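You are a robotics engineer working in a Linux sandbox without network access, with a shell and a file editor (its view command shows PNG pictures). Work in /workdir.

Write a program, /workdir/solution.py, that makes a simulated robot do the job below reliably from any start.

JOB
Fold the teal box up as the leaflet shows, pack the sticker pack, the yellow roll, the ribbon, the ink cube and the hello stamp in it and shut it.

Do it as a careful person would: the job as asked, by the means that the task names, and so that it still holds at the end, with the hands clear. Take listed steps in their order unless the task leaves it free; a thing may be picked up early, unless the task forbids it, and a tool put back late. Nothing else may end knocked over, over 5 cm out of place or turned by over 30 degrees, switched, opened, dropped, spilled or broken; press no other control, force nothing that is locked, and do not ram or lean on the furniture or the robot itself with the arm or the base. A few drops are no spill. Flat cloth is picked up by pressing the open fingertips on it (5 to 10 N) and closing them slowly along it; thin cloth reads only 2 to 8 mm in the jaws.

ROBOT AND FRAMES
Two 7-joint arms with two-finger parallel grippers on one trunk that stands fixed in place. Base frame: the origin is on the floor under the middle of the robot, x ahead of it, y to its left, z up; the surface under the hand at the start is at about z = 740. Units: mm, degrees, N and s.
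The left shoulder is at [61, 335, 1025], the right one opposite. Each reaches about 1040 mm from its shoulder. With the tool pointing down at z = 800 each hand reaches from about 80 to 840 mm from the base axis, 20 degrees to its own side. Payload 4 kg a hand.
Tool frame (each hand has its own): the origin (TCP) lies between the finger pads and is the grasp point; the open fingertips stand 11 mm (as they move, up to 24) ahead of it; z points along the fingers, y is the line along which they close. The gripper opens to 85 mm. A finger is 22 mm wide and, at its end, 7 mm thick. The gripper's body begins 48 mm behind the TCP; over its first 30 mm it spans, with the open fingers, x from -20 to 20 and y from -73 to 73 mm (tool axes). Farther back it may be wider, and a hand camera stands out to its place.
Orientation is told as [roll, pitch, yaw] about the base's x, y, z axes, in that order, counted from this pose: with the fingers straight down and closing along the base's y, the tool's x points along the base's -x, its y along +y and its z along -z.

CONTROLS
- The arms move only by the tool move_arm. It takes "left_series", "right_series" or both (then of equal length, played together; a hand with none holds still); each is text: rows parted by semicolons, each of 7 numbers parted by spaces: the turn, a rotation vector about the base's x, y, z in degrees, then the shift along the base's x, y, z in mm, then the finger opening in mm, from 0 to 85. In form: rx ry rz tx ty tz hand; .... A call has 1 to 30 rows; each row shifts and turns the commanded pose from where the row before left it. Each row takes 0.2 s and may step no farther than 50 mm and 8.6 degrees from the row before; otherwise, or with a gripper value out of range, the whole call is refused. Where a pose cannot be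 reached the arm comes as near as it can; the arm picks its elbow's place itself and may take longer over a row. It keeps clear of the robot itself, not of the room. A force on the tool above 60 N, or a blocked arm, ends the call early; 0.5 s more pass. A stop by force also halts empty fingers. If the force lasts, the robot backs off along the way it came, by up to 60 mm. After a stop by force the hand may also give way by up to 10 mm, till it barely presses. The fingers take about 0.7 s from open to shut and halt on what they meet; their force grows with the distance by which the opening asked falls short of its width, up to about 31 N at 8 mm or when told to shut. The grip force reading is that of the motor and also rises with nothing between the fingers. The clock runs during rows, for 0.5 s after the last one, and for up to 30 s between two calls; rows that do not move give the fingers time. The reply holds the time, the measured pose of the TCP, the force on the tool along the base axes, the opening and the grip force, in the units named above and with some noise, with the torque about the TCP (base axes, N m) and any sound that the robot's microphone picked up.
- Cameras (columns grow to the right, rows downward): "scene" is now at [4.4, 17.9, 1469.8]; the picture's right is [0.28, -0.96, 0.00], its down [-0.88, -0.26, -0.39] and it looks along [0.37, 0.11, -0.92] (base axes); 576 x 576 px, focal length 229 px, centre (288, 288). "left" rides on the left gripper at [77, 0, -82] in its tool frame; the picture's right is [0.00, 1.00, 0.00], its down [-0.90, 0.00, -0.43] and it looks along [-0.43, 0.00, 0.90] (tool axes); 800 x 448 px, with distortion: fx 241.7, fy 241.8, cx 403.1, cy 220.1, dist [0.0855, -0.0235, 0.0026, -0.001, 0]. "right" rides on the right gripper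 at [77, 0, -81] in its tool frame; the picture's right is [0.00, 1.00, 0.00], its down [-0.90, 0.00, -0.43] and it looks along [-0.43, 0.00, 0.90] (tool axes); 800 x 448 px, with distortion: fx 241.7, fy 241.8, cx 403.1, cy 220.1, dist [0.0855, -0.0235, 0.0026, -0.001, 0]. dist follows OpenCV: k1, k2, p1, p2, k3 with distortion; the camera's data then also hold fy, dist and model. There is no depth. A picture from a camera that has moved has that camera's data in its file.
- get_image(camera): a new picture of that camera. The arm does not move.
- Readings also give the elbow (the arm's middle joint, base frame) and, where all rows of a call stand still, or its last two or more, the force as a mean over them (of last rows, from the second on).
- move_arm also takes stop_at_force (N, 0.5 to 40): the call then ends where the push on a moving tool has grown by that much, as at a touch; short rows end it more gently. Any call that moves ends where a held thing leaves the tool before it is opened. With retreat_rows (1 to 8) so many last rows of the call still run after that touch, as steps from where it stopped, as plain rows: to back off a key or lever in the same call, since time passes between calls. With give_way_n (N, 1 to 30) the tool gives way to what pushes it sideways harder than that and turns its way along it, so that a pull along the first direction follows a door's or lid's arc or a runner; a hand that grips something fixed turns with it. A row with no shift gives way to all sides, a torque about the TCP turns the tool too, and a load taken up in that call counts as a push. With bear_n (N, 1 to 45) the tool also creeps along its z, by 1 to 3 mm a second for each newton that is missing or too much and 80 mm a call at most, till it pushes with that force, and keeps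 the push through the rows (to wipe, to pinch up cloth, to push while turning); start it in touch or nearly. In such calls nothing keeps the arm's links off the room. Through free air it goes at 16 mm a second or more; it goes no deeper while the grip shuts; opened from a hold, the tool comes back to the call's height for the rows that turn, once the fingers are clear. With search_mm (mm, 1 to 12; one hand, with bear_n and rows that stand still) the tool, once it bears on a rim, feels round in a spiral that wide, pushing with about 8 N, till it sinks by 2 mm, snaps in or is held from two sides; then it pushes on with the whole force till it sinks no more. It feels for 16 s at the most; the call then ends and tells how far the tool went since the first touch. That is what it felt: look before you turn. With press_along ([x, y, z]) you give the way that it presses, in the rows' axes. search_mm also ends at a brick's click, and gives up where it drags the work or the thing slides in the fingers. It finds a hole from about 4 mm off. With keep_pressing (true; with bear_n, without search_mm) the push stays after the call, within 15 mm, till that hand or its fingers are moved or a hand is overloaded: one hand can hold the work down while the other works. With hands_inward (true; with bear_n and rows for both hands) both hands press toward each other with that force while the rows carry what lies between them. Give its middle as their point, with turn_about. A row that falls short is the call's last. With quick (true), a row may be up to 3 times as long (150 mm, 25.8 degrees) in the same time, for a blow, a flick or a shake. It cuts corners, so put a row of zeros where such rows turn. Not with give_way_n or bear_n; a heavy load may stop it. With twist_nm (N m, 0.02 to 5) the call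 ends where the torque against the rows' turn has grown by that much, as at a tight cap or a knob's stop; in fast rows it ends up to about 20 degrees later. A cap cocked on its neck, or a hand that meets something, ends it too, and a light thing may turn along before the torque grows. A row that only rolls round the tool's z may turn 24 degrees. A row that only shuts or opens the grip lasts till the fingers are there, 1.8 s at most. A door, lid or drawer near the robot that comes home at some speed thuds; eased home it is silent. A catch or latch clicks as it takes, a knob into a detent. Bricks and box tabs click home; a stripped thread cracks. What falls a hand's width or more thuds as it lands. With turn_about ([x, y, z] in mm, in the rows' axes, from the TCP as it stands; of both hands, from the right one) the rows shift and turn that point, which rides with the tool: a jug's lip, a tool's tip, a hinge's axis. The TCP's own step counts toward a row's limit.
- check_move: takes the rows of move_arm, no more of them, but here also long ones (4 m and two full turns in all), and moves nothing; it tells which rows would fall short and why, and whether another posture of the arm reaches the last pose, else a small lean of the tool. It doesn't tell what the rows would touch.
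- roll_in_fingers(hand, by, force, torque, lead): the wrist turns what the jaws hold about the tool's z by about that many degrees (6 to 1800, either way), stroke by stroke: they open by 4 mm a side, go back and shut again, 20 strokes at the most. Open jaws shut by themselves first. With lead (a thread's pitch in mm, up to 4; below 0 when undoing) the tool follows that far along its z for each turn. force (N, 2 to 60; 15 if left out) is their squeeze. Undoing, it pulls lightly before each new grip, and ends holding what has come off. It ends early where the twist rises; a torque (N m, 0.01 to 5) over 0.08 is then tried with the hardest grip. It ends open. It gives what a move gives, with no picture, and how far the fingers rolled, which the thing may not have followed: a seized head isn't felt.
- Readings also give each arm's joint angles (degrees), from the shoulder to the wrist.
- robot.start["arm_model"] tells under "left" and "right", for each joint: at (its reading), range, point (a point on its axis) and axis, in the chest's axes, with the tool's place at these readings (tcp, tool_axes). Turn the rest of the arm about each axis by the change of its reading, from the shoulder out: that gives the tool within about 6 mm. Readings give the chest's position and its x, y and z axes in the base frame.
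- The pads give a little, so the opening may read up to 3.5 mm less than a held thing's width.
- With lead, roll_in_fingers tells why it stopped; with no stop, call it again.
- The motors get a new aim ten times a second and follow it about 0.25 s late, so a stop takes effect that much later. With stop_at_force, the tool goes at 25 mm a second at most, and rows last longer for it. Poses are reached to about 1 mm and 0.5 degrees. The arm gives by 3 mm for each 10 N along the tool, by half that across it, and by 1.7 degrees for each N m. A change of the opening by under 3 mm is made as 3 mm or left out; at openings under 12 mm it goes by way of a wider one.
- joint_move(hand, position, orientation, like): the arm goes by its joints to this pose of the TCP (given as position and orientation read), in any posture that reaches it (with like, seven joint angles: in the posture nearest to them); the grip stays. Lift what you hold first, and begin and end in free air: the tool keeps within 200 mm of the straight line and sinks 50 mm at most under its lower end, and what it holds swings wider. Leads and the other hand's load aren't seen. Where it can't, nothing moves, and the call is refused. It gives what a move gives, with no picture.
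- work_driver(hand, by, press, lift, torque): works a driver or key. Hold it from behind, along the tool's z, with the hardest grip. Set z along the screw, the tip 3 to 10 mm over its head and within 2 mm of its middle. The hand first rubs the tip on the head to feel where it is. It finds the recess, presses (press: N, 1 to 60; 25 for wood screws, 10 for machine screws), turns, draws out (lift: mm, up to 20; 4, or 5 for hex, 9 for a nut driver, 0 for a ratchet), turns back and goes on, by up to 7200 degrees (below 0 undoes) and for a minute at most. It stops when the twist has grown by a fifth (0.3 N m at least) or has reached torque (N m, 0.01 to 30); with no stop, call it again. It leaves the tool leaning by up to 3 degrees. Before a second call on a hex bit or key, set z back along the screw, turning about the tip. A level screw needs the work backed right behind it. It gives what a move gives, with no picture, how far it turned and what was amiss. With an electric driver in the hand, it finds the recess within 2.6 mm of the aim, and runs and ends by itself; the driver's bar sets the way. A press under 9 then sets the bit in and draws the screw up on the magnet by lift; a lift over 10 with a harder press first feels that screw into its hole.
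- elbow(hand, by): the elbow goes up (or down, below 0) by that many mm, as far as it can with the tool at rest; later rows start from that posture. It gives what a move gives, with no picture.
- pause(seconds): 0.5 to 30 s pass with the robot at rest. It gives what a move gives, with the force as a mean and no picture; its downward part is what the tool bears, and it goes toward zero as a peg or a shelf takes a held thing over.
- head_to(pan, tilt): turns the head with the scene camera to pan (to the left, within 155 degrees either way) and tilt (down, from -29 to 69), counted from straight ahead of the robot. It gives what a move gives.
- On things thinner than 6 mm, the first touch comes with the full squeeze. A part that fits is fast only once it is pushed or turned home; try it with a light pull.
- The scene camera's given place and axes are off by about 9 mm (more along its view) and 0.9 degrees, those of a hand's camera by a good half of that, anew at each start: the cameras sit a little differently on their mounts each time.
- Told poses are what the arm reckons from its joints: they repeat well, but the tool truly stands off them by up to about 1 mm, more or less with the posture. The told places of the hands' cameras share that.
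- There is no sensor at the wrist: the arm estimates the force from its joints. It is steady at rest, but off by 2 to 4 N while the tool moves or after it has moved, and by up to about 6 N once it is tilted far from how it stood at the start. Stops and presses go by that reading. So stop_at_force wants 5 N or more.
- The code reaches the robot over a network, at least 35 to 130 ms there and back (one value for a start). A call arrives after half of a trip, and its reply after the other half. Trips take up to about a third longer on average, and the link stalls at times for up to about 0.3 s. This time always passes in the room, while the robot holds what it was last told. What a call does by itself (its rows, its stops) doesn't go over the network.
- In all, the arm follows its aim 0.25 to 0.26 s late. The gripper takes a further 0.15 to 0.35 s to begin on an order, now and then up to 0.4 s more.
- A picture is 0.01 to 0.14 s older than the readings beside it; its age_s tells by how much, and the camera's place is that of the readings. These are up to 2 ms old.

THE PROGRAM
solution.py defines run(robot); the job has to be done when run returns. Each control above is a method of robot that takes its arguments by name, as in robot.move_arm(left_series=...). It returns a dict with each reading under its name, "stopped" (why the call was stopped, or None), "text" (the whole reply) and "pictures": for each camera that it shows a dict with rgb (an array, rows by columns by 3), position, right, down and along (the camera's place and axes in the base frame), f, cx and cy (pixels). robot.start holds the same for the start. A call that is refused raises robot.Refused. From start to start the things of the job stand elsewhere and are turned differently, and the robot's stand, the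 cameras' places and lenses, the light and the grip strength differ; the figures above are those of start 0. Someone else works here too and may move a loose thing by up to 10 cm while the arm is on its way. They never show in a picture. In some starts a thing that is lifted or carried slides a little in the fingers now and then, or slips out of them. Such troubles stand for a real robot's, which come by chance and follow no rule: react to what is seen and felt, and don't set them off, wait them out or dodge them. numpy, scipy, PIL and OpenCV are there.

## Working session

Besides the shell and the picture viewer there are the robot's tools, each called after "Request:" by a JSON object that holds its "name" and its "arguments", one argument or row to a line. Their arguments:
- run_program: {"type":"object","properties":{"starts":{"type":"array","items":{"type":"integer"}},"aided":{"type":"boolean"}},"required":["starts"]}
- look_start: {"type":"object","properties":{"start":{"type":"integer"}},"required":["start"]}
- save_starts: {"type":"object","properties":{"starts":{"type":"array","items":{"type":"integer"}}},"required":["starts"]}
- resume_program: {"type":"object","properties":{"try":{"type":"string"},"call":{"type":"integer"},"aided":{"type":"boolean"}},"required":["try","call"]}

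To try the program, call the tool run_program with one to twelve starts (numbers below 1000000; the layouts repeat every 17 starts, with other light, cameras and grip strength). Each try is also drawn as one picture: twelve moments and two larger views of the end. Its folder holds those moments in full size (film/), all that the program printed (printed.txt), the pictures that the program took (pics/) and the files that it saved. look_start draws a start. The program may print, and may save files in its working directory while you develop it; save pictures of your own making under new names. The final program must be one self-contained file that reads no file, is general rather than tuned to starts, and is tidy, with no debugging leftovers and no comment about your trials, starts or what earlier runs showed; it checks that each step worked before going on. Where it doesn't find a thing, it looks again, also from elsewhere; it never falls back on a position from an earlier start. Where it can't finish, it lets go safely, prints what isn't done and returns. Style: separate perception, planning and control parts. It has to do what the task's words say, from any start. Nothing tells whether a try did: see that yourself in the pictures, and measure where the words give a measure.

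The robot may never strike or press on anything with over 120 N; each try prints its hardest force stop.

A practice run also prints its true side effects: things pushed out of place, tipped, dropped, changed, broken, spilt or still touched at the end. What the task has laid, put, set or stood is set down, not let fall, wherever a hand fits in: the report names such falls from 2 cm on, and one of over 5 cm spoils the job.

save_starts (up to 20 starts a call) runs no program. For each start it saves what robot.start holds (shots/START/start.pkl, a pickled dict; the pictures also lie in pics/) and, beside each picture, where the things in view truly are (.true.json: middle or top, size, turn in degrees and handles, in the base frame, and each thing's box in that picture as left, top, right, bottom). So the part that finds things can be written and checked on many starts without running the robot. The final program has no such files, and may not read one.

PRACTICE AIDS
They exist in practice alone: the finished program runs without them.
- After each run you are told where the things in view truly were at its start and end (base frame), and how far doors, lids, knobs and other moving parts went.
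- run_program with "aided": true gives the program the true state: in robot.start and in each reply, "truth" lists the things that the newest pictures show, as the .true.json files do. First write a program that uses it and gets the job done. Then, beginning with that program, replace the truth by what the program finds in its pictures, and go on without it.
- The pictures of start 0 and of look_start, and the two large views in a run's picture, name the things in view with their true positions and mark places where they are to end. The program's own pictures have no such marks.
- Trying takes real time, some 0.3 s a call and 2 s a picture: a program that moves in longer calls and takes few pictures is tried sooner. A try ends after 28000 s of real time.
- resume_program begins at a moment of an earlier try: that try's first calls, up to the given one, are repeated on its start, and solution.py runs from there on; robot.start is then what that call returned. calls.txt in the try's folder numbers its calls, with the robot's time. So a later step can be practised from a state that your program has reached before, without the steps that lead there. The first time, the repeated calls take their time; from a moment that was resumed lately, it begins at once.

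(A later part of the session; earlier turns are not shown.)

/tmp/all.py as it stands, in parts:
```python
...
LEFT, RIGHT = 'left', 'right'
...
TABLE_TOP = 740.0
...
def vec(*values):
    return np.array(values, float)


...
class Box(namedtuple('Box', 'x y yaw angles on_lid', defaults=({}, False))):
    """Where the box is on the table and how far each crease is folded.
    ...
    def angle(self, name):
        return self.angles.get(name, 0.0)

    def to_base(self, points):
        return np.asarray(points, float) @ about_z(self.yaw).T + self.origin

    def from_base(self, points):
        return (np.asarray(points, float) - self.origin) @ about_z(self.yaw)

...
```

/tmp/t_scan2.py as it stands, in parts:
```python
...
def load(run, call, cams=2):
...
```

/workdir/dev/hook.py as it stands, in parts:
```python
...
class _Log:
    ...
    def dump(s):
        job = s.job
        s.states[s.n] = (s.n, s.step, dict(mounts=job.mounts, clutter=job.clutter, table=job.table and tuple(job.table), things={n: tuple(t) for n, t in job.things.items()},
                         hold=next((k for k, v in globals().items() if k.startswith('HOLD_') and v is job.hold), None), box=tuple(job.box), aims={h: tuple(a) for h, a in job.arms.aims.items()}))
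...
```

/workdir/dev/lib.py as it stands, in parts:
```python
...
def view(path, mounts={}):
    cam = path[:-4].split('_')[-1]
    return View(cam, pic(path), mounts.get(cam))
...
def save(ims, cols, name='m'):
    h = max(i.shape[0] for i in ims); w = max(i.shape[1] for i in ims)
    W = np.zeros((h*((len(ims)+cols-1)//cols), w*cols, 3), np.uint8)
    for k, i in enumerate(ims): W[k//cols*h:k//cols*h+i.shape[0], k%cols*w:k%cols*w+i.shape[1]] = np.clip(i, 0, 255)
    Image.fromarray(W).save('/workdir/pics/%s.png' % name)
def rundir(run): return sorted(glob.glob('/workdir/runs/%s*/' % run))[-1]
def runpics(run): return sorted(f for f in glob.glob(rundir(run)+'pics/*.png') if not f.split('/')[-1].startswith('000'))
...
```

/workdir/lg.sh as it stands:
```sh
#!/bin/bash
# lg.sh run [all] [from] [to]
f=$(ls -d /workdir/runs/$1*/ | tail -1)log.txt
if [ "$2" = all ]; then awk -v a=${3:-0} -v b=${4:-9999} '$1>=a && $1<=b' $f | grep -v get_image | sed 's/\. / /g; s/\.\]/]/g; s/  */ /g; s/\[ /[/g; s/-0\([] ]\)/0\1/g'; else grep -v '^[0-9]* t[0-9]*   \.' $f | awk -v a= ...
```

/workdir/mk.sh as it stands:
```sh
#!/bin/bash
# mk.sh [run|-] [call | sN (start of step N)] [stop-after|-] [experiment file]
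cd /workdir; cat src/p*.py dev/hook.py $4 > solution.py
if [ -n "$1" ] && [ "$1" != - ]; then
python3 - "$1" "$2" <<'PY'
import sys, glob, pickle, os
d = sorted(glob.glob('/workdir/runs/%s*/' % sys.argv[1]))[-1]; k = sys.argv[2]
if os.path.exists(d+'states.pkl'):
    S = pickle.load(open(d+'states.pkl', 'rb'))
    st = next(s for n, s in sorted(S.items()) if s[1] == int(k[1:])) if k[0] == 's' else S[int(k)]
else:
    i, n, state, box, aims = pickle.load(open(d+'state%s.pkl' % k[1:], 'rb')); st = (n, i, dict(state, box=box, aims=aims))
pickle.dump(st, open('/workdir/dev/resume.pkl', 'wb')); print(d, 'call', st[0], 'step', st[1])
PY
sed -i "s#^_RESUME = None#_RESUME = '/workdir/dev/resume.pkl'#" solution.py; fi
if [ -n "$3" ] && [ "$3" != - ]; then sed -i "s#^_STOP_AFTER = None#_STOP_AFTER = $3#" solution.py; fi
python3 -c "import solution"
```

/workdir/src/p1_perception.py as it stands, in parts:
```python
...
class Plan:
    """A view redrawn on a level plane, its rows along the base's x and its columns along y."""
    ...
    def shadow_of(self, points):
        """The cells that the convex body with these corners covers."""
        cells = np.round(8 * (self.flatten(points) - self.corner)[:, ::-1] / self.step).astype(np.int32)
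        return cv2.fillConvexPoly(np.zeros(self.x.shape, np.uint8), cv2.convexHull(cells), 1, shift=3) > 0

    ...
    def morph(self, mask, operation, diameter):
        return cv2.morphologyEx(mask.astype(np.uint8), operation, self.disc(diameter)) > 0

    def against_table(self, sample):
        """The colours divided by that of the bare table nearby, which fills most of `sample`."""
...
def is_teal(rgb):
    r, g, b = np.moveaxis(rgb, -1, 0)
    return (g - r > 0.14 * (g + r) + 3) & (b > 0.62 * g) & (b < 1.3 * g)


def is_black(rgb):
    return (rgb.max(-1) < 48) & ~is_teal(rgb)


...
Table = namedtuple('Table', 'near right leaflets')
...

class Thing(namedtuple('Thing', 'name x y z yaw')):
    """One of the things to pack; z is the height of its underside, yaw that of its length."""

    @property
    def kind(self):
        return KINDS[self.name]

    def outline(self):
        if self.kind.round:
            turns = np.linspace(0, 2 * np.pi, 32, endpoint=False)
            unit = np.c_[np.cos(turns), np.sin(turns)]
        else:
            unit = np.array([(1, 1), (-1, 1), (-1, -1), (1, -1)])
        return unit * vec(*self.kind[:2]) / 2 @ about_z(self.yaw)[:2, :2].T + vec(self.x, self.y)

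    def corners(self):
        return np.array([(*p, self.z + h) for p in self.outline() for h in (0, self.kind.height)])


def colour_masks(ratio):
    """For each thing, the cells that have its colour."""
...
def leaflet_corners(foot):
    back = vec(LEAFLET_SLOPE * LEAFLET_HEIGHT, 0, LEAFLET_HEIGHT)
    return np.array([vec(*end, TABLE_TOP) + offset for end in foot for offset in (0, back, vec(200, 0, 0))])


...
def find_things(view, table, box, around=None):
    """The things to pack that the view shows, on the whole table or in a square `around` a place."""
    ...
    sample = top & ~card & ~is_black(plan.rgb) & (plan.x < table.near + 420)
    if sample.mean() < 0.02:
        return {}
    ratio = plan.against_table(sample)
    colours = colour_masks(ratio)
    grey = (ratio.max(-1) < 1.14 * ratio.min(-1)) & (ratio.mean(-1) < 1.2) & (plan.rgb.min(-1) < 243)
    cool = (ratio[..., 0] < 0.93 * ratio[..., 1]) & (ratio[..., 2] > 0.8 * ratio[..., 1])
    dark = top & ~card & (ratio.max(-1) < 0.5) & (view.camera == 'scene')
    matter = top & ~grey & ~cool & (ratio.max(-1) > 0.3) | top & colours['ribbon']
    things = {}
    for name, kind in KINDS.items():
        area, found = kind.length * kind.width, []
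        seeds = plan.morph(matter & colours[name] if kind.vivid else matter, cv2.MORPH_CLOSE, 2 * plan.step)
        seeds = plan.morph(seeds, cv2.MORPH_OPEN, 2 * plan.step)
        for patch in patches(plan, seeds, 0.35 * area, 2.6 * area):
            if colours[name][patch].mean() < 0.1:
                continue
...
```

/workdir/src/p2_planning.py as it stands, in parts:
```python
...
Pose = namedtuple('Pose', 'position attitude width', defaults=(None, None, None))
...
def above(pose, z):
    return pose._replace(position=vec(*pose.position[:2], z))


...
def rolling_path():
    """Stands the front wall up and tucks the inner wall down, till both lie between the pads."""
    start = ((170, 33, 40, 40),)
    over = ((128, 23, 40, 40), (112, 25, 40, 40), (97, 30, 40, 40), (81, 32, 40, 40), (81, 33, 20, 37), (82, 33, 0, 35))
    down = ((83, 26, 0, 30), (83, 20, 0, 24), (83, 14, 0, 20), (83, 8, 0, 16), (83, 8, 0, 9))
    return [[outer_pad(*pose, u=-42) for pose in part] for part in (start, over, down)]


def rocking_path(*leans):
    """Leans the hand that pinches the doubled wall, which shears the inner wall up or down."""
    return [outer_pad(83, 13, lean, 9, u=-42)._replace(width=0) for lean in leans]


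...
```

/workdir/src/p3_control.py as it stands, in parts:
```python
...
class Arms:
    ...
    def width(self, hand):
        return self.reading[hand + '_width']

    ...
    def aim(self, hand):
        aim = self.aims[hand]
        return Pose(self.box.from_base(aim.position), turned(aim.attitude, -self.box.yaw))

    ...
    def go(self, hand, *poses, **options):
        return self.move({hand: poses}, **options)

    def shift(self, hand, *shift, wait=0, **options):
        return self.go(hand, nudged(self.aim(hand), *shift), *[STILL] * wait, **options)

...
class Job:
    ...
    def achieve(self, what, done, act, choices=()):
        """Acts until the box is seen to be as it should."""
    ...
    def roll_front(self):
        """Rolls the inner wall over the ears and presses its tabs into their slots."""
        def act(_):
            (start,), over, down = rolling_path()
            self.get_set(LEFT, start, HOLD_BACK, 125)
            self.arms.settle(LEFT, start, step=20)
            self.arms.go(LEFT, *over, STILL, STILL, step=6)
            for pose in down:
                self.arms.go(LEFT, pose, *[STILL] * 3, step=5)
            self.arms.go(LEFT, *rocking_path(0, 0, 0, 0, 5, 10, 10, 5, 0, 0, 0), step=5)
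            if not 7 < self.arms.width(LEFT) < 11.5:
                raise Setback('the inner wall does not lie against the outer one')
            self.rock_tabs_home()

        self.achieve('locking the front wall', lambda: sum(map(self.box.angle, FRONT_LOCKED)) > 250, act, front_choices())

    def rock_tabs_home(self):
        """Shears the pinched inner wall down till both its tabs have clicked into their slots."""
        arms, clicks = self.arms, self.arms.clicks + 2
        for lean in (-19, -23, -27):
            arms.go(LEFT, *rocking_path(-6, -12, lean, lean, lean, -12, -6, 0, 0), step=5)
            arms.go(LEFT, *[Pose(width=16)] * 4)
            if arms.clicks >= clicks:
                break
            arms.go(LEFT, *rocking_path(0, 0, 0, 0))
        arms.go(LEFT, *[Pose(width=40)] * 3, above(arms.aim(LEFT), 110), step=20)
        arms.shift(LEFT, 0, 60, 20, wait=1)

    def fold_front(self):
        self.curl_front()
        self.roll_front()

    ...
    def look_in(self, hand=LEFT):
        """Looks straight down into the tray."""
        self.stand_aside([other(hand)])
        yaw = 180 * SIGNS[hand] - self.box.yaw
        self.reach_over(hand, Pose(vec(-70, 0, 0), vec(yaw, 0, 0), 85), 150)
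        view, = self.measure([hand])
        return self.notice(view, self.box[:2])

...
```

```bash
cd /workdir; W=200 ./lg.sh 053_start14 all 112 175 | sed 's/err .*front /front /; s/ The .*//' | cut -c1-170 | grep -v "travel\|get_set\|press "; W=330 ./lg.sh 053_start14 "" 175 440 | sed 's/fs .*inner [0-9/?]*//'
```

```text
112 t242 M 0.55 0.64 all 0.59 [447.2 -236.1 -0.9] front 37/36 rim 54/46 inner 10/10
114 t256 act 1559 l [-43 169 63] F[-2 -1 1] w40.0 r [1 -58 23] F[0 -2 34] w0.0 front=36.5 rim=46.5 inner=10.3 
115 t262 act 1560 l [-41 65 60] F[0 2 4] w35.2 r [1 -58 23] F[0 -2 34] w0.0 front=90.7 rim=89.9 inner=20.9 
116 t264 act 1562 l [-42 67 54] F[0 1 5] w30.0 r [1 -58 23] F[0 -2 34] w0.0 front=90.6 rim=97.6 inner=27.8 
117 t266 act 1562 l [-42 71 49] F[-1 2 8] w22.4 r [1 -58 23] F[0 -2 34] w0.0 front=90.6 rim=98.2 inner=48.2 
118 t267 act 1562 l [-41 72 44] F[0 1 7] w21.2 r [1 -58 23] F[0 -2 34] w0.0 front=90.5 rim=98.5 inner=55.8 
119 t269 act 1562 l [-41 73 43] F[1 1 14] w20.4 r [1 -58 23] F[1 -2 34] w0.0 front=89.2 rim=97.5 inner=59.7 
120 t270 act 1562 l [-41 74 43] F[0 -1 13] w19.6 r [1 -58 23] F[1 -2 34] w0.0 front=88.6 rim=95.7 inner=63.2 
121 t273 act 1563 l [-41 76 45] F[0 0 9] w14.8 r [1 -58 23] F[1 -2 34] w0.0 front=88.7 rim=77.6 inner=90.9 
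121 t273 !! locking the front wall: the inner wall does not lie against the outer one
122 t276 release 1435 l [-41 75 46] F[1 -2 1] w43.6 r [1 -58 23] F[0 -2 34] w0.0 front=85.6 rim=66.6 inner=73.2 
123 t278 release 1437 l [-42 79 152] F[-1 0 0] w43.2 r [1 -58 23] F[0 -2 34] w0.0 front=51.4 rim=56.8 inner=50.9 
124 t281 release 1437 l [-41 79 151] F[0 0 0] w43.2 r [-2 -57 151] F[-1 -1 -6] w0.0 front=51.3 rim=56.8 inner=50.9 
127 t286 M 0.91 0.91 all 0.93 [446.6 -237.2 -1 ] front 52/51 rim 57/57 inner 51/51
130 t304 M 0.69 0.86 all 0.80 [446.3 -236.2 -1 ] front 52/51 rim 59/57 inner 49/51
136 t313 M 0.65 all 0.65 [446.6 -233.7 -0.5] front 55/51 rim 59/57 inner 48/51
137 t315 act 1559 l [-43 171 65] F[-2 0 0] w40.0 r [-1 -61 23] F[-1 -6 34] w0.0 front=51.3 rim=56.8 inner=50.9 
138 t321 act 1560 l [-41 64 58] F[0 3 3] w34.0 r [-1 -61 23] F[-1 -6 34] w0.0 front=88.4 rim=58.8 inner=63.9 
139 t322 act 1562 l [-41 67 51] F[0 2 2] w28.4 r [-1 -61 23] F[-1 -6 34] w0.0 front=87.9 rim=70.3 inner=69.4 
140 t324 act 1562 l [-42 70 45] F[-1 -1 2] w25.2 r [-1 -61 23] F[-1 -6 34] w0.0 front=87.7 rim=78.8 inner=72.9 
141 t326 act 1562 l [-41 72 39] F[1 -2 3] w20.4 r [-1 -61 23] F[-1 -6 34] w0.0 front=88.4 rim=80.8 inner=83.1 
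142 t328 act 1562 l [-41 72 38] F[0 -2 7] w18.0 r [-1 -61 23] F[-1 -6 34] w0.0 front=88.5 rim=81.0 inner=85.1 
143 t329 act 1562 l [-41 74 38] F[0 -4 8] w13.6 r [-1 -61 23] F[-1 -6 34] w0.0 front=89.2 rim=71.7 inner=101.5 
144 t332 act 1563 l [-41 77 38] F[2 -4 -1] w9.2 r [-1 -61 23] F[-1 -5 34] w0.0 front=89.8 rim=73.5 inner=106.8 
145 t335 rock_tabs_home 1574 l [-41 77 36] F[2 -4 0] w9.2 r [-1 -61 23] F[-1 -5 34] w0.0 front=89.6 rim=79.5 inner=101.0 heard: click, click 
146 t338 rock_tabs_home 1575 l [-42 77 37] F[0 0 1] w16.4 r [-1 -61 23] F[-1 -5 34] w0.0 front=89.5 rim=79.6 inner=99.4 
147 t340 rock_tabs_home 1579 l [-42 78 110] F[0 0 0] w40.4 r [-1 -61 23] F[0 -5 34] w0.0 front=89.5 rim=79.6 inner=99.4 
148 t342 rock_tabs_home 1580 l [-42 139 130] F[-1 1 0] w40.4 r [-1 -61 23] F[-1 -5 34] w0.0 front=89.5 rim=79.6 inner=99.4 
150 t342 M 0.63 0.63 all 0.66 [446.5 -235.4 -1 ] front 88/90 rim 80/80 inner 97/99
150 t342 ===== 4 the back wall
151 t353 let_go 1368 l [-42 139 129] F[0 1 0] w40.4 r [-2 -60 36] F[-1 -3 -4] w0.0 front=89.5 rim=79.6 inner=99.3 
155 t357 M 0.81 0.73 all 0.80 [445.1 -236.3 -0.9] front 87/90 rim 81/80 inner 97/99
161 t366 M 0.84 all 0.84 [445.3 -235.7 -1.1] front 88/90 rim 81/80 inner 97/99
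162 t368 act 1595 l [1 114 44] F[-1 -1 1] w0.0 r [1 -120 23] F[-2 -2 36] w0.0 front=89.5 rim=79.6 inner=99.3 
163 t372 act 1596 l [1 69 121] F[-3 10 6] w0.0 r [1 -120 23] F[-2 -2 35] w0.0 front=90.6 rim=79.7 inner=99.3 
164 t379 act 1597 l [1 -104 192] F[0 3 6] w0.0 r [1 -120 23] F[-2 -2 36] w0.0 front=90.2 rim=79.8 inner=99.1 
165 t380 act 1597 l [1 -104 192] F[0 3 6] w0.0 r [1 -120 23] F[-2 -2 36] w0.0 front=90.2 rim=79.8 inner=99.1 
166 t382 act 1598 l [-1 39 186] F[-2 -1 1] w0.0 r [1 -120 24] F[-2 -2 35] w0.0 front=89.4 rim=79.9 inner=99.0 
168 t382 M 0.80 0.65 all 0.81 [445.1 -236.5 -0.9] front 87/89 rim 81/80 inner 97/99 back 40/39
168 t382 ===== 5 the wings and the flap
169 t389 let_go 1368 l [0 40 187] F[0 -1 1] w0.0 r [-3 -119 37] F[-1 0 -4] w0.0 front=89.4 rim=79.9 inner=99.0 
174 t398 M 0.84 0.67 all 0.77 [445.4 -237.6 -1.1] front 87/89 rim 81/80 inner 97/99 back 38/39
181 t408 M 0.68 all 0.68 [445.6 -238.7 -1. ] err [-0.7 -0.3 0. ]  back 38/39
192 t436 M 0.81 0.76 all 0.82 [443.9 -234.6 1.3] err [0.3 -0.5 -0.7]  back 39/39 nw 91/91
199 t458 M 0.82 0.75 all 0.82 [443.9 -234.7 1.3] err [0.3 -0.5 -0.7]  back 39/39 nw 100/100
211 t490 M 0.78 0.75 all 0.80 [445. -236. 0.3] err [1.1 -0.6 -0.7]  back 38/39 fw 91/92 nw 100/100
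218 t512 M 0.75 0.72 all 0.77 [445.2 -236. 0.2] err [1.3 -0.5 -0.8]  back 38/39 fw 98/100 nw 99/100
231 t542 M 0.75 0.79 all 0.81 [441.8 -232.5 1.4] err [0.2 -0.6 -0.6]  back 39/39 flap 43/45 fw 99/100 nw 101/100
238 t557 M 0.70 0.80 all 0.79 [441.2 -232.8 1.5] err [-0.3 -0.8 -0.5]  back 39/39 flap 50/51 fw 98/99 nw 101/100
238 t557 ===== 6 setting the tray down
243 t568 M 0.81 0.88 all 0.87 [441. -229.3 1.2] err [0.4 -0.5 -0.8]  back 38/38 flap 48/51 fw 98/99 nw 100/100
249 t578 M 0.74 0.81 all 0.80 [440.3 -232.5 1.3] err [0.3 -2.5 -0.7]  back 40/38 flap 49/51 fw 100/99 nw 101/100
249 t578 ===== 7 packing the sticker pack
253 t589 T left ribbon [-85.5 300.2 -1.3] e[1. 0.7 0. ] cube [-18.6 416.8 33.2] e[0.2 -0.3 -2.5] roll [126.6 330.9 -1.3] e[0.3 1.2 0. ] pack [7.8 313.8 42.2] e[-1.1 -0.6 0.5] stamp [76.3 416.8 18.2] e[1.1 0.9 -1.5]
260 t601 M 0.79 all 0.79 [441. -230.6 1.4] err [1. -0.6 -0.6]  back 39/40 flap 49/51 fw 100/99 nw 98/100
266 t615 M 0.86 all 0.86 [441. -231. 1.2] err [1. -1. -0.8]  back 39/40 flap 49/51 fw 100/99 nw 100/100
266 t615 T left
268 t616 M 0.86 all 0.86 [441.4 -229.7 1.3] err [1.4 0.3 -0.7]  back 40/40 flap 49/51 fw 100/99 nw 100/100
268 t616 T left
270 t623 T scene ribbon [-85.4 294.3 -1.3] e[2.5 -2.4 0. ] cube [-16.4 410.8 -52.3] e[3.9 -3.4 2. ] roll [125.6 323.1 -1.3] e[0.8 -3.9 0. ] pack [-30.5 24.7 0.2] e[0.3 -0.7 -0.5] stamp [76.7 409.7 24.2] e[3. -3.4 4.5]
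272 t630 T left
274 t637 M 0.86 all 0.86 [441.3 -229.5 1.3] err [1.3 0.5 -0.7]  back 40/40 flap 49/51 fw 100/99 nw 100/100
274 t637 T left
276 t643 T scene ribbon [-85.1 294.2 -1.3] e[2.5 -2.4 0. ] cube [-16. 410.6 -52.3] e[3.9 -3.4 2. ] roll [126. 322.7 -1.3] e[0.8 -3.9 0. ] pack [-30.8 25. -1.3] e[-0.1 -0.2 -2. ] stamp [77.1 409.4 24.2] e[2.9 -3.4 4.5]
278 t650 T left
280 t657 M 0.86 all 0.86 [441.1 -229.6 1.3] err [1.1 0.4 -0.7]  back 40/40 flap 49/51 fw 100/99 nw 100/100
280 t657 T left
282 t663 T scene ribbon [-84.9 294.3 -1.3] e[2.5 -2.3 0. ] cube [-15.6 410.6 -52.3] e[4.1 -3.5 2. ] roll [126. 323. -1.3] e[0.7 -3.8 0. ] pack [-30.2 24.6 0.2] e[0.3 -0.7 -0.5] stamp [77.2 409.4 24.2] e[2.9 -3.5 4.5]
284 t671 T left
286 t678 M 0.86 all 0.86 [441.5 -229.4 1.2] err [1.5 0.6 -0.8]  back 40/40 flap 49/51 fw 100/99 nw 100/100
286 t678 T left
288 t684 T scene ribbon [-85.4 294.1 -1.2] e[3. -2.1 0. ] cube [-17.2 410.6 -52.2] e[3.7 -3.3 2. ] roll [125.1 323. -1.2] e[0.8 -3.9 0. ] pack [-30.5 24.2 0.3] e[0.4 -0.9 -0.5] stamp [75.9 409.5 24.3] e[2.8 -3.5 4.5]
290 t690 T left
290 t690 !! packing the sticker pack: it was not found at close range
294 t694 M 0.78 0.87 all 0.85 [439.8 -231.7 1.4] err [-0.2 -1.7 -0.6]  back 39/40 flap 50/51 fw 98/99 nw 100/100
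297 t700 M 0.86 all 0.86 [440.9 -230. 1.3] err [0.9 -0. -0.7]  back 39/40 flap 50/51 fw 98/99 nw 100/100
297 t700 T left
299 t702 M 0.87 all 0.87 [441. -229.5 1.3] err [1. 0.5 -0.7]  back 39/40 flap 50/51 fw 98/99 nw 100/100
299 t702 T left
301 t708 T scene ribbon [-84.4 294.4 -1.3] e[3.1 -2.1 0. ] cube [-16.2 410.8 -56.8] e[3.7 -3.1 -2.5] roll [126. 322.8 -1.3] e[0.8 -3.9 0. ] pack [-30.5 25. -1.3] e[-0.1 -0.2 -2. ] stamp [77. 409.5 24.2] e[3. -3.4 4.5]
303 t716 T left
305 t723 M 0.87 all 0.87 [441.1 -229.6 1.2] err [1.1 0.4 -0.8]  back 39/40 flap 50/51 fw 98/99 nw 100/100
305 t723 T left
307 t729 T scene ribbon [-85.2 294.2 -1.2] e[2.5 -2.4 0. ] cube [-16.1 410.6 -52.2] e[4.1 -3.5 2. ] roll [125.8 323. -1.2] e[0.8 -3.9 0. ] pack [-30.8 25.3 0.3] e[-0.3 0. -0.5] stamp [76.6 409.3 25.8] e[2.7 -3.7 6. ]
307 t729 !! packing the sticker pack: there is no room to take it
310 t743 M 0.79 0.86 all 0.85 [439.9 -231.8 1.4] err [-0.1 -1.8 -0.6]  back 39/40 flap 50/51 fw 98/99 nw 100/100
313 t749 M 0.87 all 0.87 [440.6 -230.1 1.3] err [0.6 -0.1 -0.7]  back 39/40 flap 50/51 fw 98/99 nw 100/100
313 t749 T left
315 t751 M 0.87 all 0.87 [441. -229.3 1.3] err [1. 0.7 -0.7]  back 40/40 flap 50/51 fw 98/99 nw 100/100
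315 t751 T left
317 t758 T scene ribbon [-84.6 293.9 -1.3] e[2.5 -2.4 0. ] cube [-15.2 410.3 33.2] e[4.1 -3.4 -2.5] roll [126.5 322.5 -1.3] e[0.8 -3.9 0. ] pack [-30.4 24.4 0.2] e[-0. -0.6 -0.5] stamp [77.6 409.1 24.2] e[2.9 -3.5 4.5]
319 t765 T left
321 t772 M 0.86 all 0.86 [441. -229.5 1.3] err [1. 0.5 -0.7]  back 40/40 flap 50/51 fw 98/99 nw 100/100
321 t772 T left
323 t778 T scene ribbon [-84.7 294.2 -1.3] e[2.5 -2.4 0. ] cube [-15.5 410.5 -52.3] e[3.9 -3.5 2. ] roll [126.4 322.7 -1.3] e[0.8 -3.9 0. ] pack [-30.6 25.2 0.2] e[-0.2 0. -0.5] stamp [77.3 409.1 24.2] e[2.7 -3.7 4.5]
325 t784 T left
327 t786 M 0.87 all 0.87 [441.2 -229.6 1.3] err [1.2 0.4 -0.7]  back 40/40 flap 50/51 fw 98/99 nw 100/100
327 t786 T left
329 t792 T scene ribbon [-85. 294.3 -1.3] e[2.5 -2.4 0. ] cube [-15.6 410.6 -52.3] e[4.1 -3.5 2. ] roll [126.1 322.8 -1.3] e[0.8 -3.9 0. ] pack [-30.2 24.5 0.2] e[0.4 -0.9 -0.5] stamp [77. 409.2 24.2] e[2.7 -3.7 4.5]
331 t800 T left
333 t807 M 0.86 all 0.86 [440.9 -229.4 1.4] err [0.9 0.6 -0.6]  back 40/40 flap 50/51 fw 98/99 nw 100/100
333 t807 T left
335 t813 T scene ribbon [-84.5 294.1 -1.4] e[2.5 -2.4 0. ] cube [-15.4 410.5 -53.9] e[3.7 -3.4 0.5] roll [126.6 322.5 -1.4] e[0.8 -3.9 0. ] pack [-30.6 25.1 0.1] e[-0.3 0. -0.5] stamp [77.8 409.2 24.1] e[3. -3.4 4.5]
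335 t813 !! packing the sticker pack: there is no room to take it
338 t827 M 0.77 0.84 all 0.83 [439.7 -231.7 1.5] err [-0.3 -1.7 -0.5]  back 39/40 flap 51/51 fw 98/99 nw 99/100
341 t833 M 0.87 all 0.87 [440.9 -230.2 1.3] err [0.9 -0.2 -0.7]  back 39/40 flap 51/51 fw 98/99 nw 100/100
341 t833 T left
343 t835 M 0.87 all 0.87 [441.3 -229.4 1.3] err [1.3 0.6 -0.7]  back 40/40 flap 51/51 fw 98/99 nw 100/100
343 t835 T left
345 t841 T scene ribbon [-85.1 294.1 -1.3] e[2.5 -2.4 0. ] cube [-15.8 410.4 -52.3] e[4.1 -3.5 2. ] roll [125.8 322.7 -1.3] e[0.7 -3.9 0. ] pack [-30.9 24.9 -1.3] e[-0.1 -0.2 -2. ] stamp [76.9 409. 24.2] e[2.8 -3.7 4.5]
347 t849 T left
349 t855 M 0.86 all 0.86 [441.3 -229.2 1.3] err [1.3 0.8 -0.7]  back 40/40 flap 51/51 fw 98/99 nw 100/100
349 t855 T left
351 t861 T scene ribbon [-85.2 293.9 -1.3] e[2.5 -2.4 0. ] cube [-15.9 410.2 -52.3] e[4.1 -3.5 2. ] roll [125.9 322.5 -1.3] e[0.8 -3.9 0. ] pack [-31. 25. 0.2] e[-0.3 0. -0.5] stamp [76.6 408.3 19.7] e[2.6 -4.3 0. ]
353 t867 T left
355 t870 M 0.86 all 0.86 [440.7 -229.4 1.4] err [0.7 0.6 -0.6]  back 40/40 flap 51/51 fw 98/99 nw 100/100
355 t870 T left
357 t876 T scene ribbon [-84.3 294.2 -1.4] e[2.5 -2.4 0. ] cube [-15. 410.6 -52.4] e[4. -3.3 2. ] roll [126.8 322.6 -1.4] e[0.8 -3.9 0. ] pack [-29.7 24.3 0.1] e[0.5 -0.9 -0.5] stamp [77.8 409.2 24.1] e[2.8 -3.5 4.5]
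359 t883 T left
361 t889 M 0.86 all 0.86 [441. -229.5 1.3] err [1. 0.5 -0.7]  back 40/40 flap 51/51 fw 98/99 nw 100/100
361 t889 T left
363 t896 T scene ribbon [-84.8 294.2 -1.3] e[2.5 -2.3 0. ] cube [-15.9 410.6 -52.3] e[3.7 -3.3 2. ] roll [126.2 322.7 -1.3] e[0.8 -3.9 0. ] pack [-30.5 25. -1.3] e[-0.1 -0.2 -2. ] stamp [77.3 409.4 24.2] e[3. -3.4 4.5]
365 t903 T left
365 t903 !! packing the sticker pack: it was not found at close range
369 t910 M 0.78 0.85 all 0.84 [439.9 -231.6 1.5] err [-0.1 -1.6 -0.5]  back 39/40 flap 50/51 fw 98/99 nw 100/100
372 t916 M 0.87 all 0.87 [440.9 -229.9 1.3] err [0.9 0.1 -0.7]  back 40/40 flap 50/51 fw 98/99 nw 100/100
372 t916 T left
374 t918 M 0.86 all 0.86 [440.9 -229.6 1.4] err [0.9 0.4 -0.6]  back 40/40 flap 50/51 fw 98/99 nw 100/100
374 t918 T left
376 t924 T scene ribbon [-84.5 294.3 -1.4] e[2.5 -2.4 0. ] cube [-15.6 410.6 -52.4] e[3.6 -3.4 2. ] roll [126.6 322.7 -1.4] e[0.8 -3.9 0. ] pack [-30.5 25.1 -1.4] e[-0.1 -0.2 -2. ] stamp [77.8 409.6 24.1] e[2.9 -3.2 4.5]
378 t931 T left
380 t938 M 0.86 all 0.86 [441.1 -229.5 1.3] err [1.1 0.5 -0.7]  back 40/40 flap 50/51 fw 98/99 nw 100/100
380 t938 T left
382 t944 T scene ribbon [-84.1 295. -1.3] e[3.2 -1.5 0. ] cube [-15.3 410.6 -52.3] e[4.3 -3.4 2. ] roll [126.4 322.5 -1.3] e[1. -4.1 0. ] pack [-30.6 24.6 0.2] e[-0.1 -0.6 -0.5] stamp [77.4 409.4 24.2] e[2.9 -3.4 4.5]
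384 t952 T left
386 t958 M 0.85 all 0.85 [441.1 -229.6 1.3] err [1.1 0.4 -0.7]  back 40/40 flap 50/51 fw 98/99 nw 100/100
386 t958 T left
388 t964 T scene ribbon [-85. 294.2 -1.3] e[2.5 -2.4 0. ] cube [-16.3 410.7 -52.3] e[3.5 -3.4 2. ] roll [126. 323. -1.3] e[0.7 -3.9 0. ] pack [-30.8 25.3 0.2] e[-0.3 0. -0.5] stamp [77.1 409.6 24.2] e[2.9 -3.4 4.5]
388 t964 !! packing the sticker pack: there is no room to take it
391 t978 M 0.81 0.86 all 0.86 [439.8 -232. 1.5] err [-0.2 -2. -0.5]  back 39/40 flap 51/51 fw 98/99 nw 100/100
394 t984 M 0.86 all 0.86 [441.1 -230.3 1.3] err [1.1 -0.3 -0.7]  back 40/40 flap 51/51 fw 98/99 nw 100/100
394 t984 T left
396 t986 M 0.86 all 0.86 [440.9 -229.2 1.3] err [0.9 0.8 -0.7]  back 40/40 flap 51/51 fw 98/99 nw 100/100
396 t986 T left
398 t992 T scene ribbon [-84.2 294.1 -1.3] e[3. -2.1 0. ] cube [-15.8 410.3 -52.3] e[3.7 -3.4 2. ] roll [126.3 322.5 -1.3] e[0.8 -3.9 0. ] pack [-30.6 24.9 0.2] e[-0.2 0. -0.5] stamp [77.2 408.8 24.2] e[2.7 -3.7 4.5]
400 t999 T left
402 t1006 M 0.86 all 0.86 [440.9 -229.7 1.3] err [0.9 0.3 -0.7]  back 40/40 flap 51/51 fw 98/99 nw 100/100
402 t1006 T left
404 t1012 T scene ribbon [-84.6 294.3 -1.3] e[2.4 -2.5 0. ] cube [-15.2 410.7 -52.3] e[4.1 -3.5 2. ] roll [126.4 323. -1.3] e[0.7 -3.9 0. ] pack [-30.4 25.3 -1.3] e[-0.1 -0.2 -2. ] stamp [77.7 409.7 24.2] e[3. -3.4 4.5]
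406 t1019 T left
408 t1026 M 0.86 all 0.86 [441.2 -229.8 1.3] err [1.2 0.2 -0.7]  back 40/40 flap 51/51 fw 98/99 nw 100/100
408 t1026 T left
410 t1032 T scene ribbon [-84.4 294.8 -1.3] e[3. -2.1 0. ] cube [-15.6 410.9 -52.3] e[4.1 -3.5 2. ] roll [126.2 323.1 -1.3] e[0.8 -3.9 0. ] pack [-30.7 25.4 -1.3] e[-0.1 -0.2 -2. ] stamp [77.3 409.8 24.2] e[2.9 -3.4 4.5]
410 t1032 !! packing the sticker pack: there is no room to take it
413 t1047 M 0.80 0.85 all 0.85 [439.8 -231.7 1.5] err [-0.2 -1.7 -0.5]  back 39/40 flap 50/51 fw 98/99 nw 100/100
416 t1053 M 0.87 all 0.87 [440.3 -230.3 1.3] err [0.3 -0.3 -0.7]  back 40/40 flap 50/51 fw 98/99 nw 100/100
416 t1053 T left
418 t1055 M 0.87 all 0.87 [441.1 -229.8 1.3] err [1.1 0.2 -0.7]  back 40/40 flap 50/51 fw 98/99 nw 100/100
418 t1055 T left
420 t1062 T scene ribbon [-85.1 294.4 -1.3] e[2.5 -2.4 0. ] cube [-15.7 410.7 -50.8] e[4.2 -3.5 3.5] roll [125.8 323.2 -1.3] e[0.7 -3.9 0. ] pack [-30.6 25.2 -1.3] e[-0.1 -0.2 -2. ] stamp [77. 409.8 24.2] e[3. -3.4 4.5]
422 t1069 T left
424 t1071 M 0.86 all 0.86 [440.9 -229.7 1.3] err [0.9 0.3 -0.7]  back 40/40 flap 50/51 fw 98/99 nw 100/100
424 t1071 T left
426 t1077 T scene ribbon [-84.8 294.3 -1.3] e[2.6 -2.3 0. ] cube [-15.8 410.6 -52.3] e[4. -3.5 2. ] roll [126.1 323. -1.3] e[0.8 -3.9 0. ] pack [-30.5 25.1 -1.3] e[-0.1 -0.2 -2. ] stamp [77.1 409.7 24.2] e[3. -3.4 4.5]
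428 t1085 T left
430 t1091 M 0.85 all 0.85 [441.4 -229.5 1.3] err [1.4 0.5 -0.7]  back 40/40 flap 50/51 fw 98/99 nw 100/100
430 t1091 T left
432 t1098 T scene ribbon [-85.4 294.1 -1.3] e[2.5 -2.4 0. ] cube [-16.1 410.5 -50.8] e[4.2 -3.5 3.5] roll [125.6 322.9 -1.3] e[0.8 -3.9 0. ] pack [-31.1 25.2 0.2] e[-0.3 0. -0.5] stamp [76.6 409.6 24.2] e[3. -3.4 4.5]
432 t1098 !! packing the sticker pack: there is no room to take it
435 t1112 M 0.82 0.85 all 0.86 [439.9 -231.9 1.4] err [-0.1 -1.9 -0.6]  back 39/40 flap 51/51 fw 98/99 nw 99/100
438 t1118 M 0.88 all 0.88 [440.7 -230. 1.3] err [0.7 -0. -0.7]  back 39/40 flap 51/51 fw 98/99 nw 99/100
438 t1118 T left
438 t1118 !! Stopped at packing the sticker pack the sticker pack could not be packed
```

View /workdir/runs/053_start14/film.png

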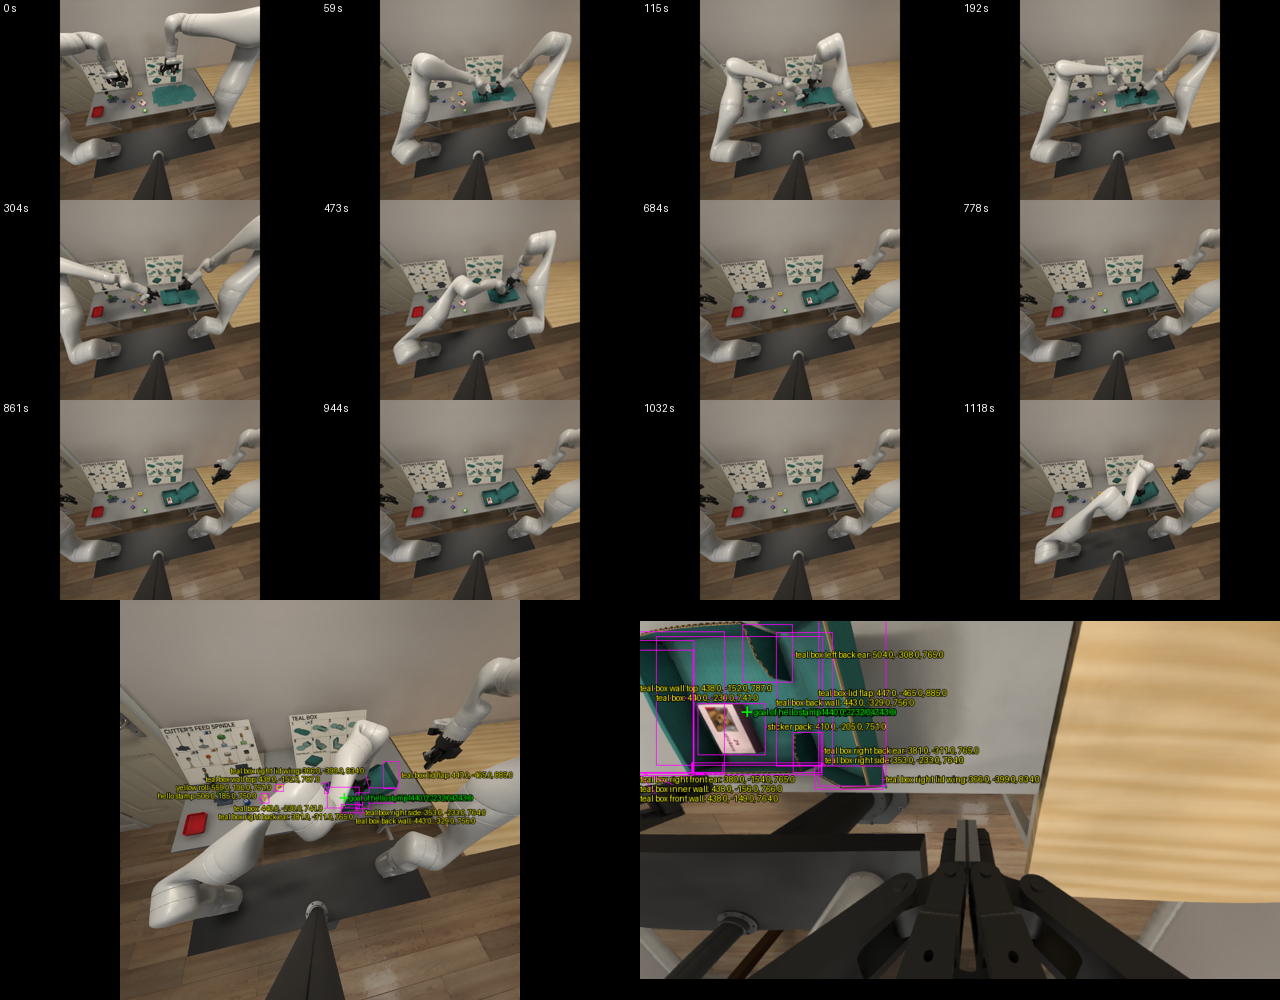

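```bash
cd /workdir; grep -n "def view\|def measured\|def save\|def overlay" -A9 dev/lib.py | head -60; grep "^266 \|^272 " runs/053_start14/log.txt | cut -c1-100; ls runs/053_start14/pics | head -8; ls runs/053_start14/pics | wc -l
```

```text
8:def view(path, mounts={}):
9-    cam = path[:-4].split('_')[-1]
10-    return View(cam, pic(path), mounts.get(cam))
11-def truth(n):
12-    out = {}
13-    for cam in ('left', 'right', 'scene'):
14-        for t in json.load(open('/workdir/shots/%d/pics/000_%s.true.json' % (n, cam)))['things']: out[t['name']] = t
15-    return out
16-def true_box(n):
17-    t = truth(n % 17)['teal box']; return Box(t['centre'][0], t['centre'][1], t['yaw'] % 360-180)
18:def overlay(v, box, sc=1, reach=4):
19-    im = cv2.resize(v.rgb.astype(np.uint8), None, fx=sc, fy=sc, interpolation=cv2.INTER_CUBIC)
20-    e = expected_edges(v, box); s = seen_edges(e, reach)
21-    for P, col in ((e.pixels, (255,0,0)), (s.pixels, (255,255,0))):
22-        for p in P: cv2.circle(im, tuple(int(round(((x+.5)*sc-.5)*16)) for x in p), 12, col, -1, cv2.LINE_AA, 4)
23-    return im
24:def save(ims, cols, name='m'):
25-    h = max(i.shape[0] for i in ims); w = max(i.shape[1] for i in ims)
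26-    W = np.zeros((h*((len(ims)+cols-1)//cols), w*cols, 3), np.uint8)
27-    for k, i in enumerate(ims): W[k//cols*h:k//cols*h+i.shape[0], k%cols*w:k%cols*w+i.shape[1]] = np.clip(i, 0, 255)
28-    Image.fromarray(W).save('/workdir/pics/%s.png' % name)
29-def rundir(run): return sorted(glob.glob('/workdir/runs/%s*/' % run))[-1]
30-def runpics(run): return sorted(f for f in glob.glob(rundir(run)+'pics/*.png') if not f.split('/')[-1].startswith('000'))
31:def measured(run, call):
32-    d = pickle.load(open(rundir(run)+'m%03d.pkl' % call, 'rb')); fs = runpics(run)
33-    d['views'] = [view(f, d['mounts']) for f in fs[d['npic']-len(d['cams']):d['npic']]]
34-    d['box'], d['out'] = Box(*d['box']), Box(*d['out']); return d
266 t615   . get_image {'camera': 'left'} pic 36
266 t615 M 0.86 all 0.86 [ 441.  -231.     1.2] err [ 1.  -1.  -0.8] fs 89/89 ns 88/89 ffe 80/90 fbe
266 t615 T left
272 t630   . get_image {'camera': 'left'} pic 39
272 t630 T left
126_right.json
126_right.png
140_left.json
140_left.png
141_right.json
141_right.png
158_left.json
158_left.png
244
```

```bash
cd /workdir; ls runs/053_start14/pics/*.png | xargs -n1 basename | tr '\n' ' ' | cut -c1-900; echo; grep get_image runs/053_start14/log.txt | awk '{printf "%s:%s ", $1, $6}' | tr -d "'}" | cut -c1-700; sed -n 1,7p dev/lib.py
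```

```text
126_right.png 140_left.png 141_right.png 158_left.png 159_right.png 162_left.png 163_right.png 169_left.png 184_left.png 185_right.png 189_left.png 190_right.png 197_left.png 204_left.png 205_right.png 210_left.png 211_right.png 219_right.png 230_left.png 231_right.png 238_left.png 239_right.png 251_left.png 252_right.png 259_left.png 260_right.png 273_left.png 274_right.png 280_left.png 281_right.png 286_left.png 287_right.png 292_left.png 293_right.png 297_left.png 305_left.png 311_left.png 313_left.png 315_scene.png 317_left.png 319_left.png 321_scene.png 323_left.png 325_left.png 327_scene.png 329_left.png 331_left.png 333_scene.png 335_left.png 338_left.png 339_right.png 342_left.png 344_left.png 346_scene.png 348_left.png 350_left.png 352_scene.png 354_left.png 355_right.png 358_left.png 360_left.png 362_scene.png 364_left.png 366_left.png 368_scene.png 370_left.png 372_left.png 37

111:left 112:right 126:left 127:right 129:left 130:right 136:left 149:left 150:right 154:left 155:right 161:left 167:left 168:right 173:left 174:right 181:right 191:left 192:right 198:left 199:right 210:left 211:right 217:left 218:right 230:left 231:right 237:left 238:right 242:left 243:right 248:left 249:right 253:left 260:left 266:left 268:left 270:scene 272:left 274:left 276:scene 278:left 280:left 282:scene 284:left 286:left 288:scene 290:left 293:left 294:right 297:left 299:left 301:scene 303:left 305:left 307:scene 309:left 310:right 313:left 315:left 317:scene 319:left 321:left 323:scene 325:left 327:left 329:scene 331:left 333:left 335:scene 337:left 338:right 341:left 343:left 345:s
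import json, glob, os, sys, time, pickle
from PIL import Image
for _f in sorted(glob.glob('/workdir/src/p*.py')):
    exec(compile(open(_f).read(), _f, 'exec'))
np.set_printoptions(suppress=True, precision=2, linewidth=200)
def pic(path):
    d = json.load(open(path.replace('.png', '.json'))); d['rgb'] = np.array(Image.open(path).convert('RGB')); return d
```

```bash
cd /workdir; cat >> dev/lib.py <<'EOF'
def _pics(run):
    fs = runpics(run); calls = [int(l.split()[0]) for l in open(rundir(run)+'log.txt') if ' get_image ' in l]
    return dict(zip(calls, fs[len(fs)-len(calls):]))
def measured(run, call):
    d = pickle.load(open(rundir(run)+'m%03d.pkl' % call, 'rb')); P = _pics(run)
    d['views'] = [view(P[c], d['mounts']) for c in range(call-len(d['cams'])+1, call+1)]
    d['box'], d['out'] = Box(*d['box']), Box(*d['out']); return d
def seen(run, call):
    s = pickle.load(open(rundir(run)+'states.pkl', 'rb'))[call][2]
    return view(_pics(run)[call], s['mounts']), Table(*s['table']), Box(*s['box'])
EOF
cat > dev/t1.py <<'EOF'
exec(open('/workdir/dev/lib.py').read())
ims=[]
for c in (266, 272):
    v, table, box = seen('053_start14', c)
    ims.append(v.rgb)
    plan = Plan(v, vec(*box[:2]) - 190, (380, 380), TABLE_TOP + 18, 1.25)
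    top = (plan.x > table.near + 4) & (plan.y > table.right + 6) & (plan.rgb.max(-1) > 0)
    for foot in table.leaflets: top &= ~plan.morph(plan.shadow_of(leaflet_corners(foot)), cv2.MORPH_DILATE, 16)
    card = is_teal(plan.rgb); sample = top & ~card & ~is_black(plan.rgb) & (plan.x < table.near + 420)
    ratio = plan.against_table(sample)
    grey = (ratio.max(-1) < 1.14 * ratio.min(-1)) & (ratio.mean(-1) < 1.2) & (plan.rgb.min(-1) < 243)
    cool = (ratio[..., 0] < 0.93 * ratio[..., 1]) & (ratio[..., 2] > 0.8 * ratio[..., 1])
    matter = top & ~grey & ~cool & (ratio.max(-1) > 0.3)
    print(sample.mean())
    ims.append(np.hstack([plan.rgb, np.dstack([matter, colour_masks(ratio)['sticker pack'], sample])*255]))
save(ims, 2)
EOF
python3 dev/t1.py
```

```text
0.22883483379501385
0.3781704466759003
```

View /workdir/pics/m.png

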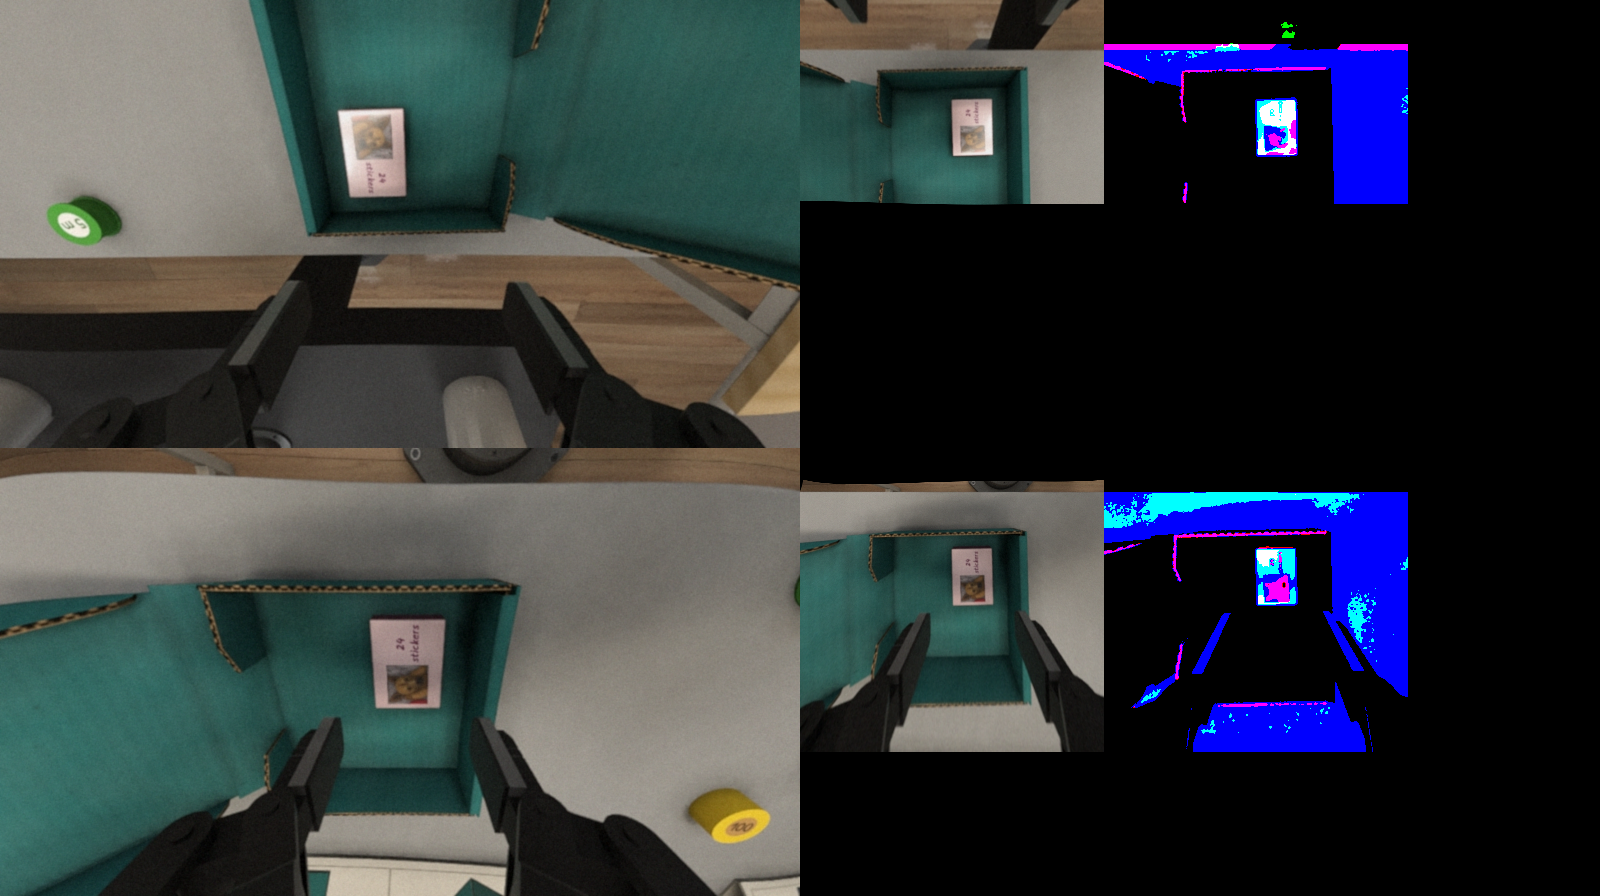

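```bash
cd /workdir; cat > dev/ed.py <<'EOF'
class Ed:
    def __init__(s, n): s.p = [f for f in __import__('glob').glob('/workdir/src/p%d*.py' % n)][0]; s.s = open(s.p).read()
    def rep(s, a, b, all=False):
        assert s.s.count(a) == 1 or all and s.s.count(a), (s.s.count(a), a)
        s.s = s.s.replace(a, b); return s
    def between(s, a, b, new):
        i = s.s.index(a); j = s.s.index(b, i); s.s = s.s[:i]+new+s.s[j:]; return s
    def save(s): open(s.p, 'w').write(s.s)
EOF
python3 - <<'EOF'
exec(open('/workdir/dev/ed.py').read())
e=Ed(1)
e.rep("""    ratio = plan.against_table(sample)
    colours =""","""    ratio = plan.against_table(sample)
    if box.angle('front') > 80:
        ratio[plan.shadow_of(box.to_base(TRAY_MOUTH))] *= TRAY_SHADE
    colours =""")
e.rep("matter = top & ~grey & ~cool & (ratio.max(-1) > 0.3) | top & colours['ribbon']","matter = top & (~grey & ~cool & ~is_black(plan.rgb) & (ratio.max(-1) > 0.3) | colours['ribbon'])")
e.rep("""class Thing(namedtuple""","""TRAY_MOUTH = [(u, v, 46) for u in (-81, 81) for v in (-75, 72)]
TRAY_SHADE = 1.5


class Thing(namedtuple""").rep("}\n\n\nTRAY_MOUTH","}\nTRAY_MOUTH")
e.save()
e=Ed(3)
e.rep("Pose(vec(-70, 0, 0), vec(yaw, 0, 0), 85), 150)","Pose(vec(-45, 0, 0), vec(yaw, 0, 0), 85), 150)")
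e.between("            self.arms.go(LEFT, *rocking_path(0, 0, 0, 0, 5","        self.achieve('locking","""            self.rock_tabs_home(clicks + 2)

""")
e.rep("""            (start,), over, down = rolling_path()
""","""            (start,), over, down = rolling_path()
            clicks = self.arms.clicks
""")
e.between("    def rock_tabs_home(self):","    def fold_front(self):",'''    def rock_tabs_home(self, clicks):
        """Shears the pinched inner wall up, if its tabs drag on the floor, then down till they click."""
        arms = self.arms
        for attempt in range(self.TRIES + 1):
            arms.go(LEFT, *rocking_path(*[0] * 5), step=5)
            if arms.width(LEFT) > 11.5:
                arms.go(LEFT, *rocking_path(7, 14, 20, 20, 12, 6, 0, 0, 0), step=5)
            if arms.width(LEFT) < 11.5:
                arms.go(LEFT, *rocking_path(-6, -12, *[-20 - 2 * attempt] * 3, -12, -6, 0, 0), step=5)
            arms.go(LEFT, *[Pose(width=arms.width(LEFT) + 7)] * 4)
            if arms.clicks >= clicks:
                break
        arms.go(LEFT, *[Pose(width=45)] * 4, above(arms.aim(LEFT), 110), step=20)
        arms.shift(LEFT, 0, 60, 20, wait=1)

''')
e.save()
EOF
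cat > dev/t1.py <<'EOF'
exec(open('/workdir/dev/lib.py').read())
for c in (266, 272, 270):
    v, table, box = seen('053_start14', c)
    print({n: np.r_[box.from_base((t.x, t.y, 0))[:2], t.yaw-box.yaw] for n, t in find_things(v, table, box, box[:2]).items()})
EOF
python3 dev/t1.py; ./mk.sh 053_start14 266 - ; python3 - <<'EOF'
import pickle
n, step, st = pickle.load(open('/workdir/dev/resume.pkl','rb')); print(st['things'].keys())
pickle.dump((n, 8, st), open('/workdir/dev/resume.pkl','wb'))
EOF
```

```text
{'sticker pack': array([-30.56,  25.69,   0.15])}
{'sticker pack': array([-28.65,  25.36,   0.23])}
{'sticker pack': array([-29.9 ,  24.72,   1.73])}
/workdir/runs/053_start14/ call 266 step 7
dict_keys(['ribbon', 'ink cube', 'yellow roll', 'hello stamp'])
```

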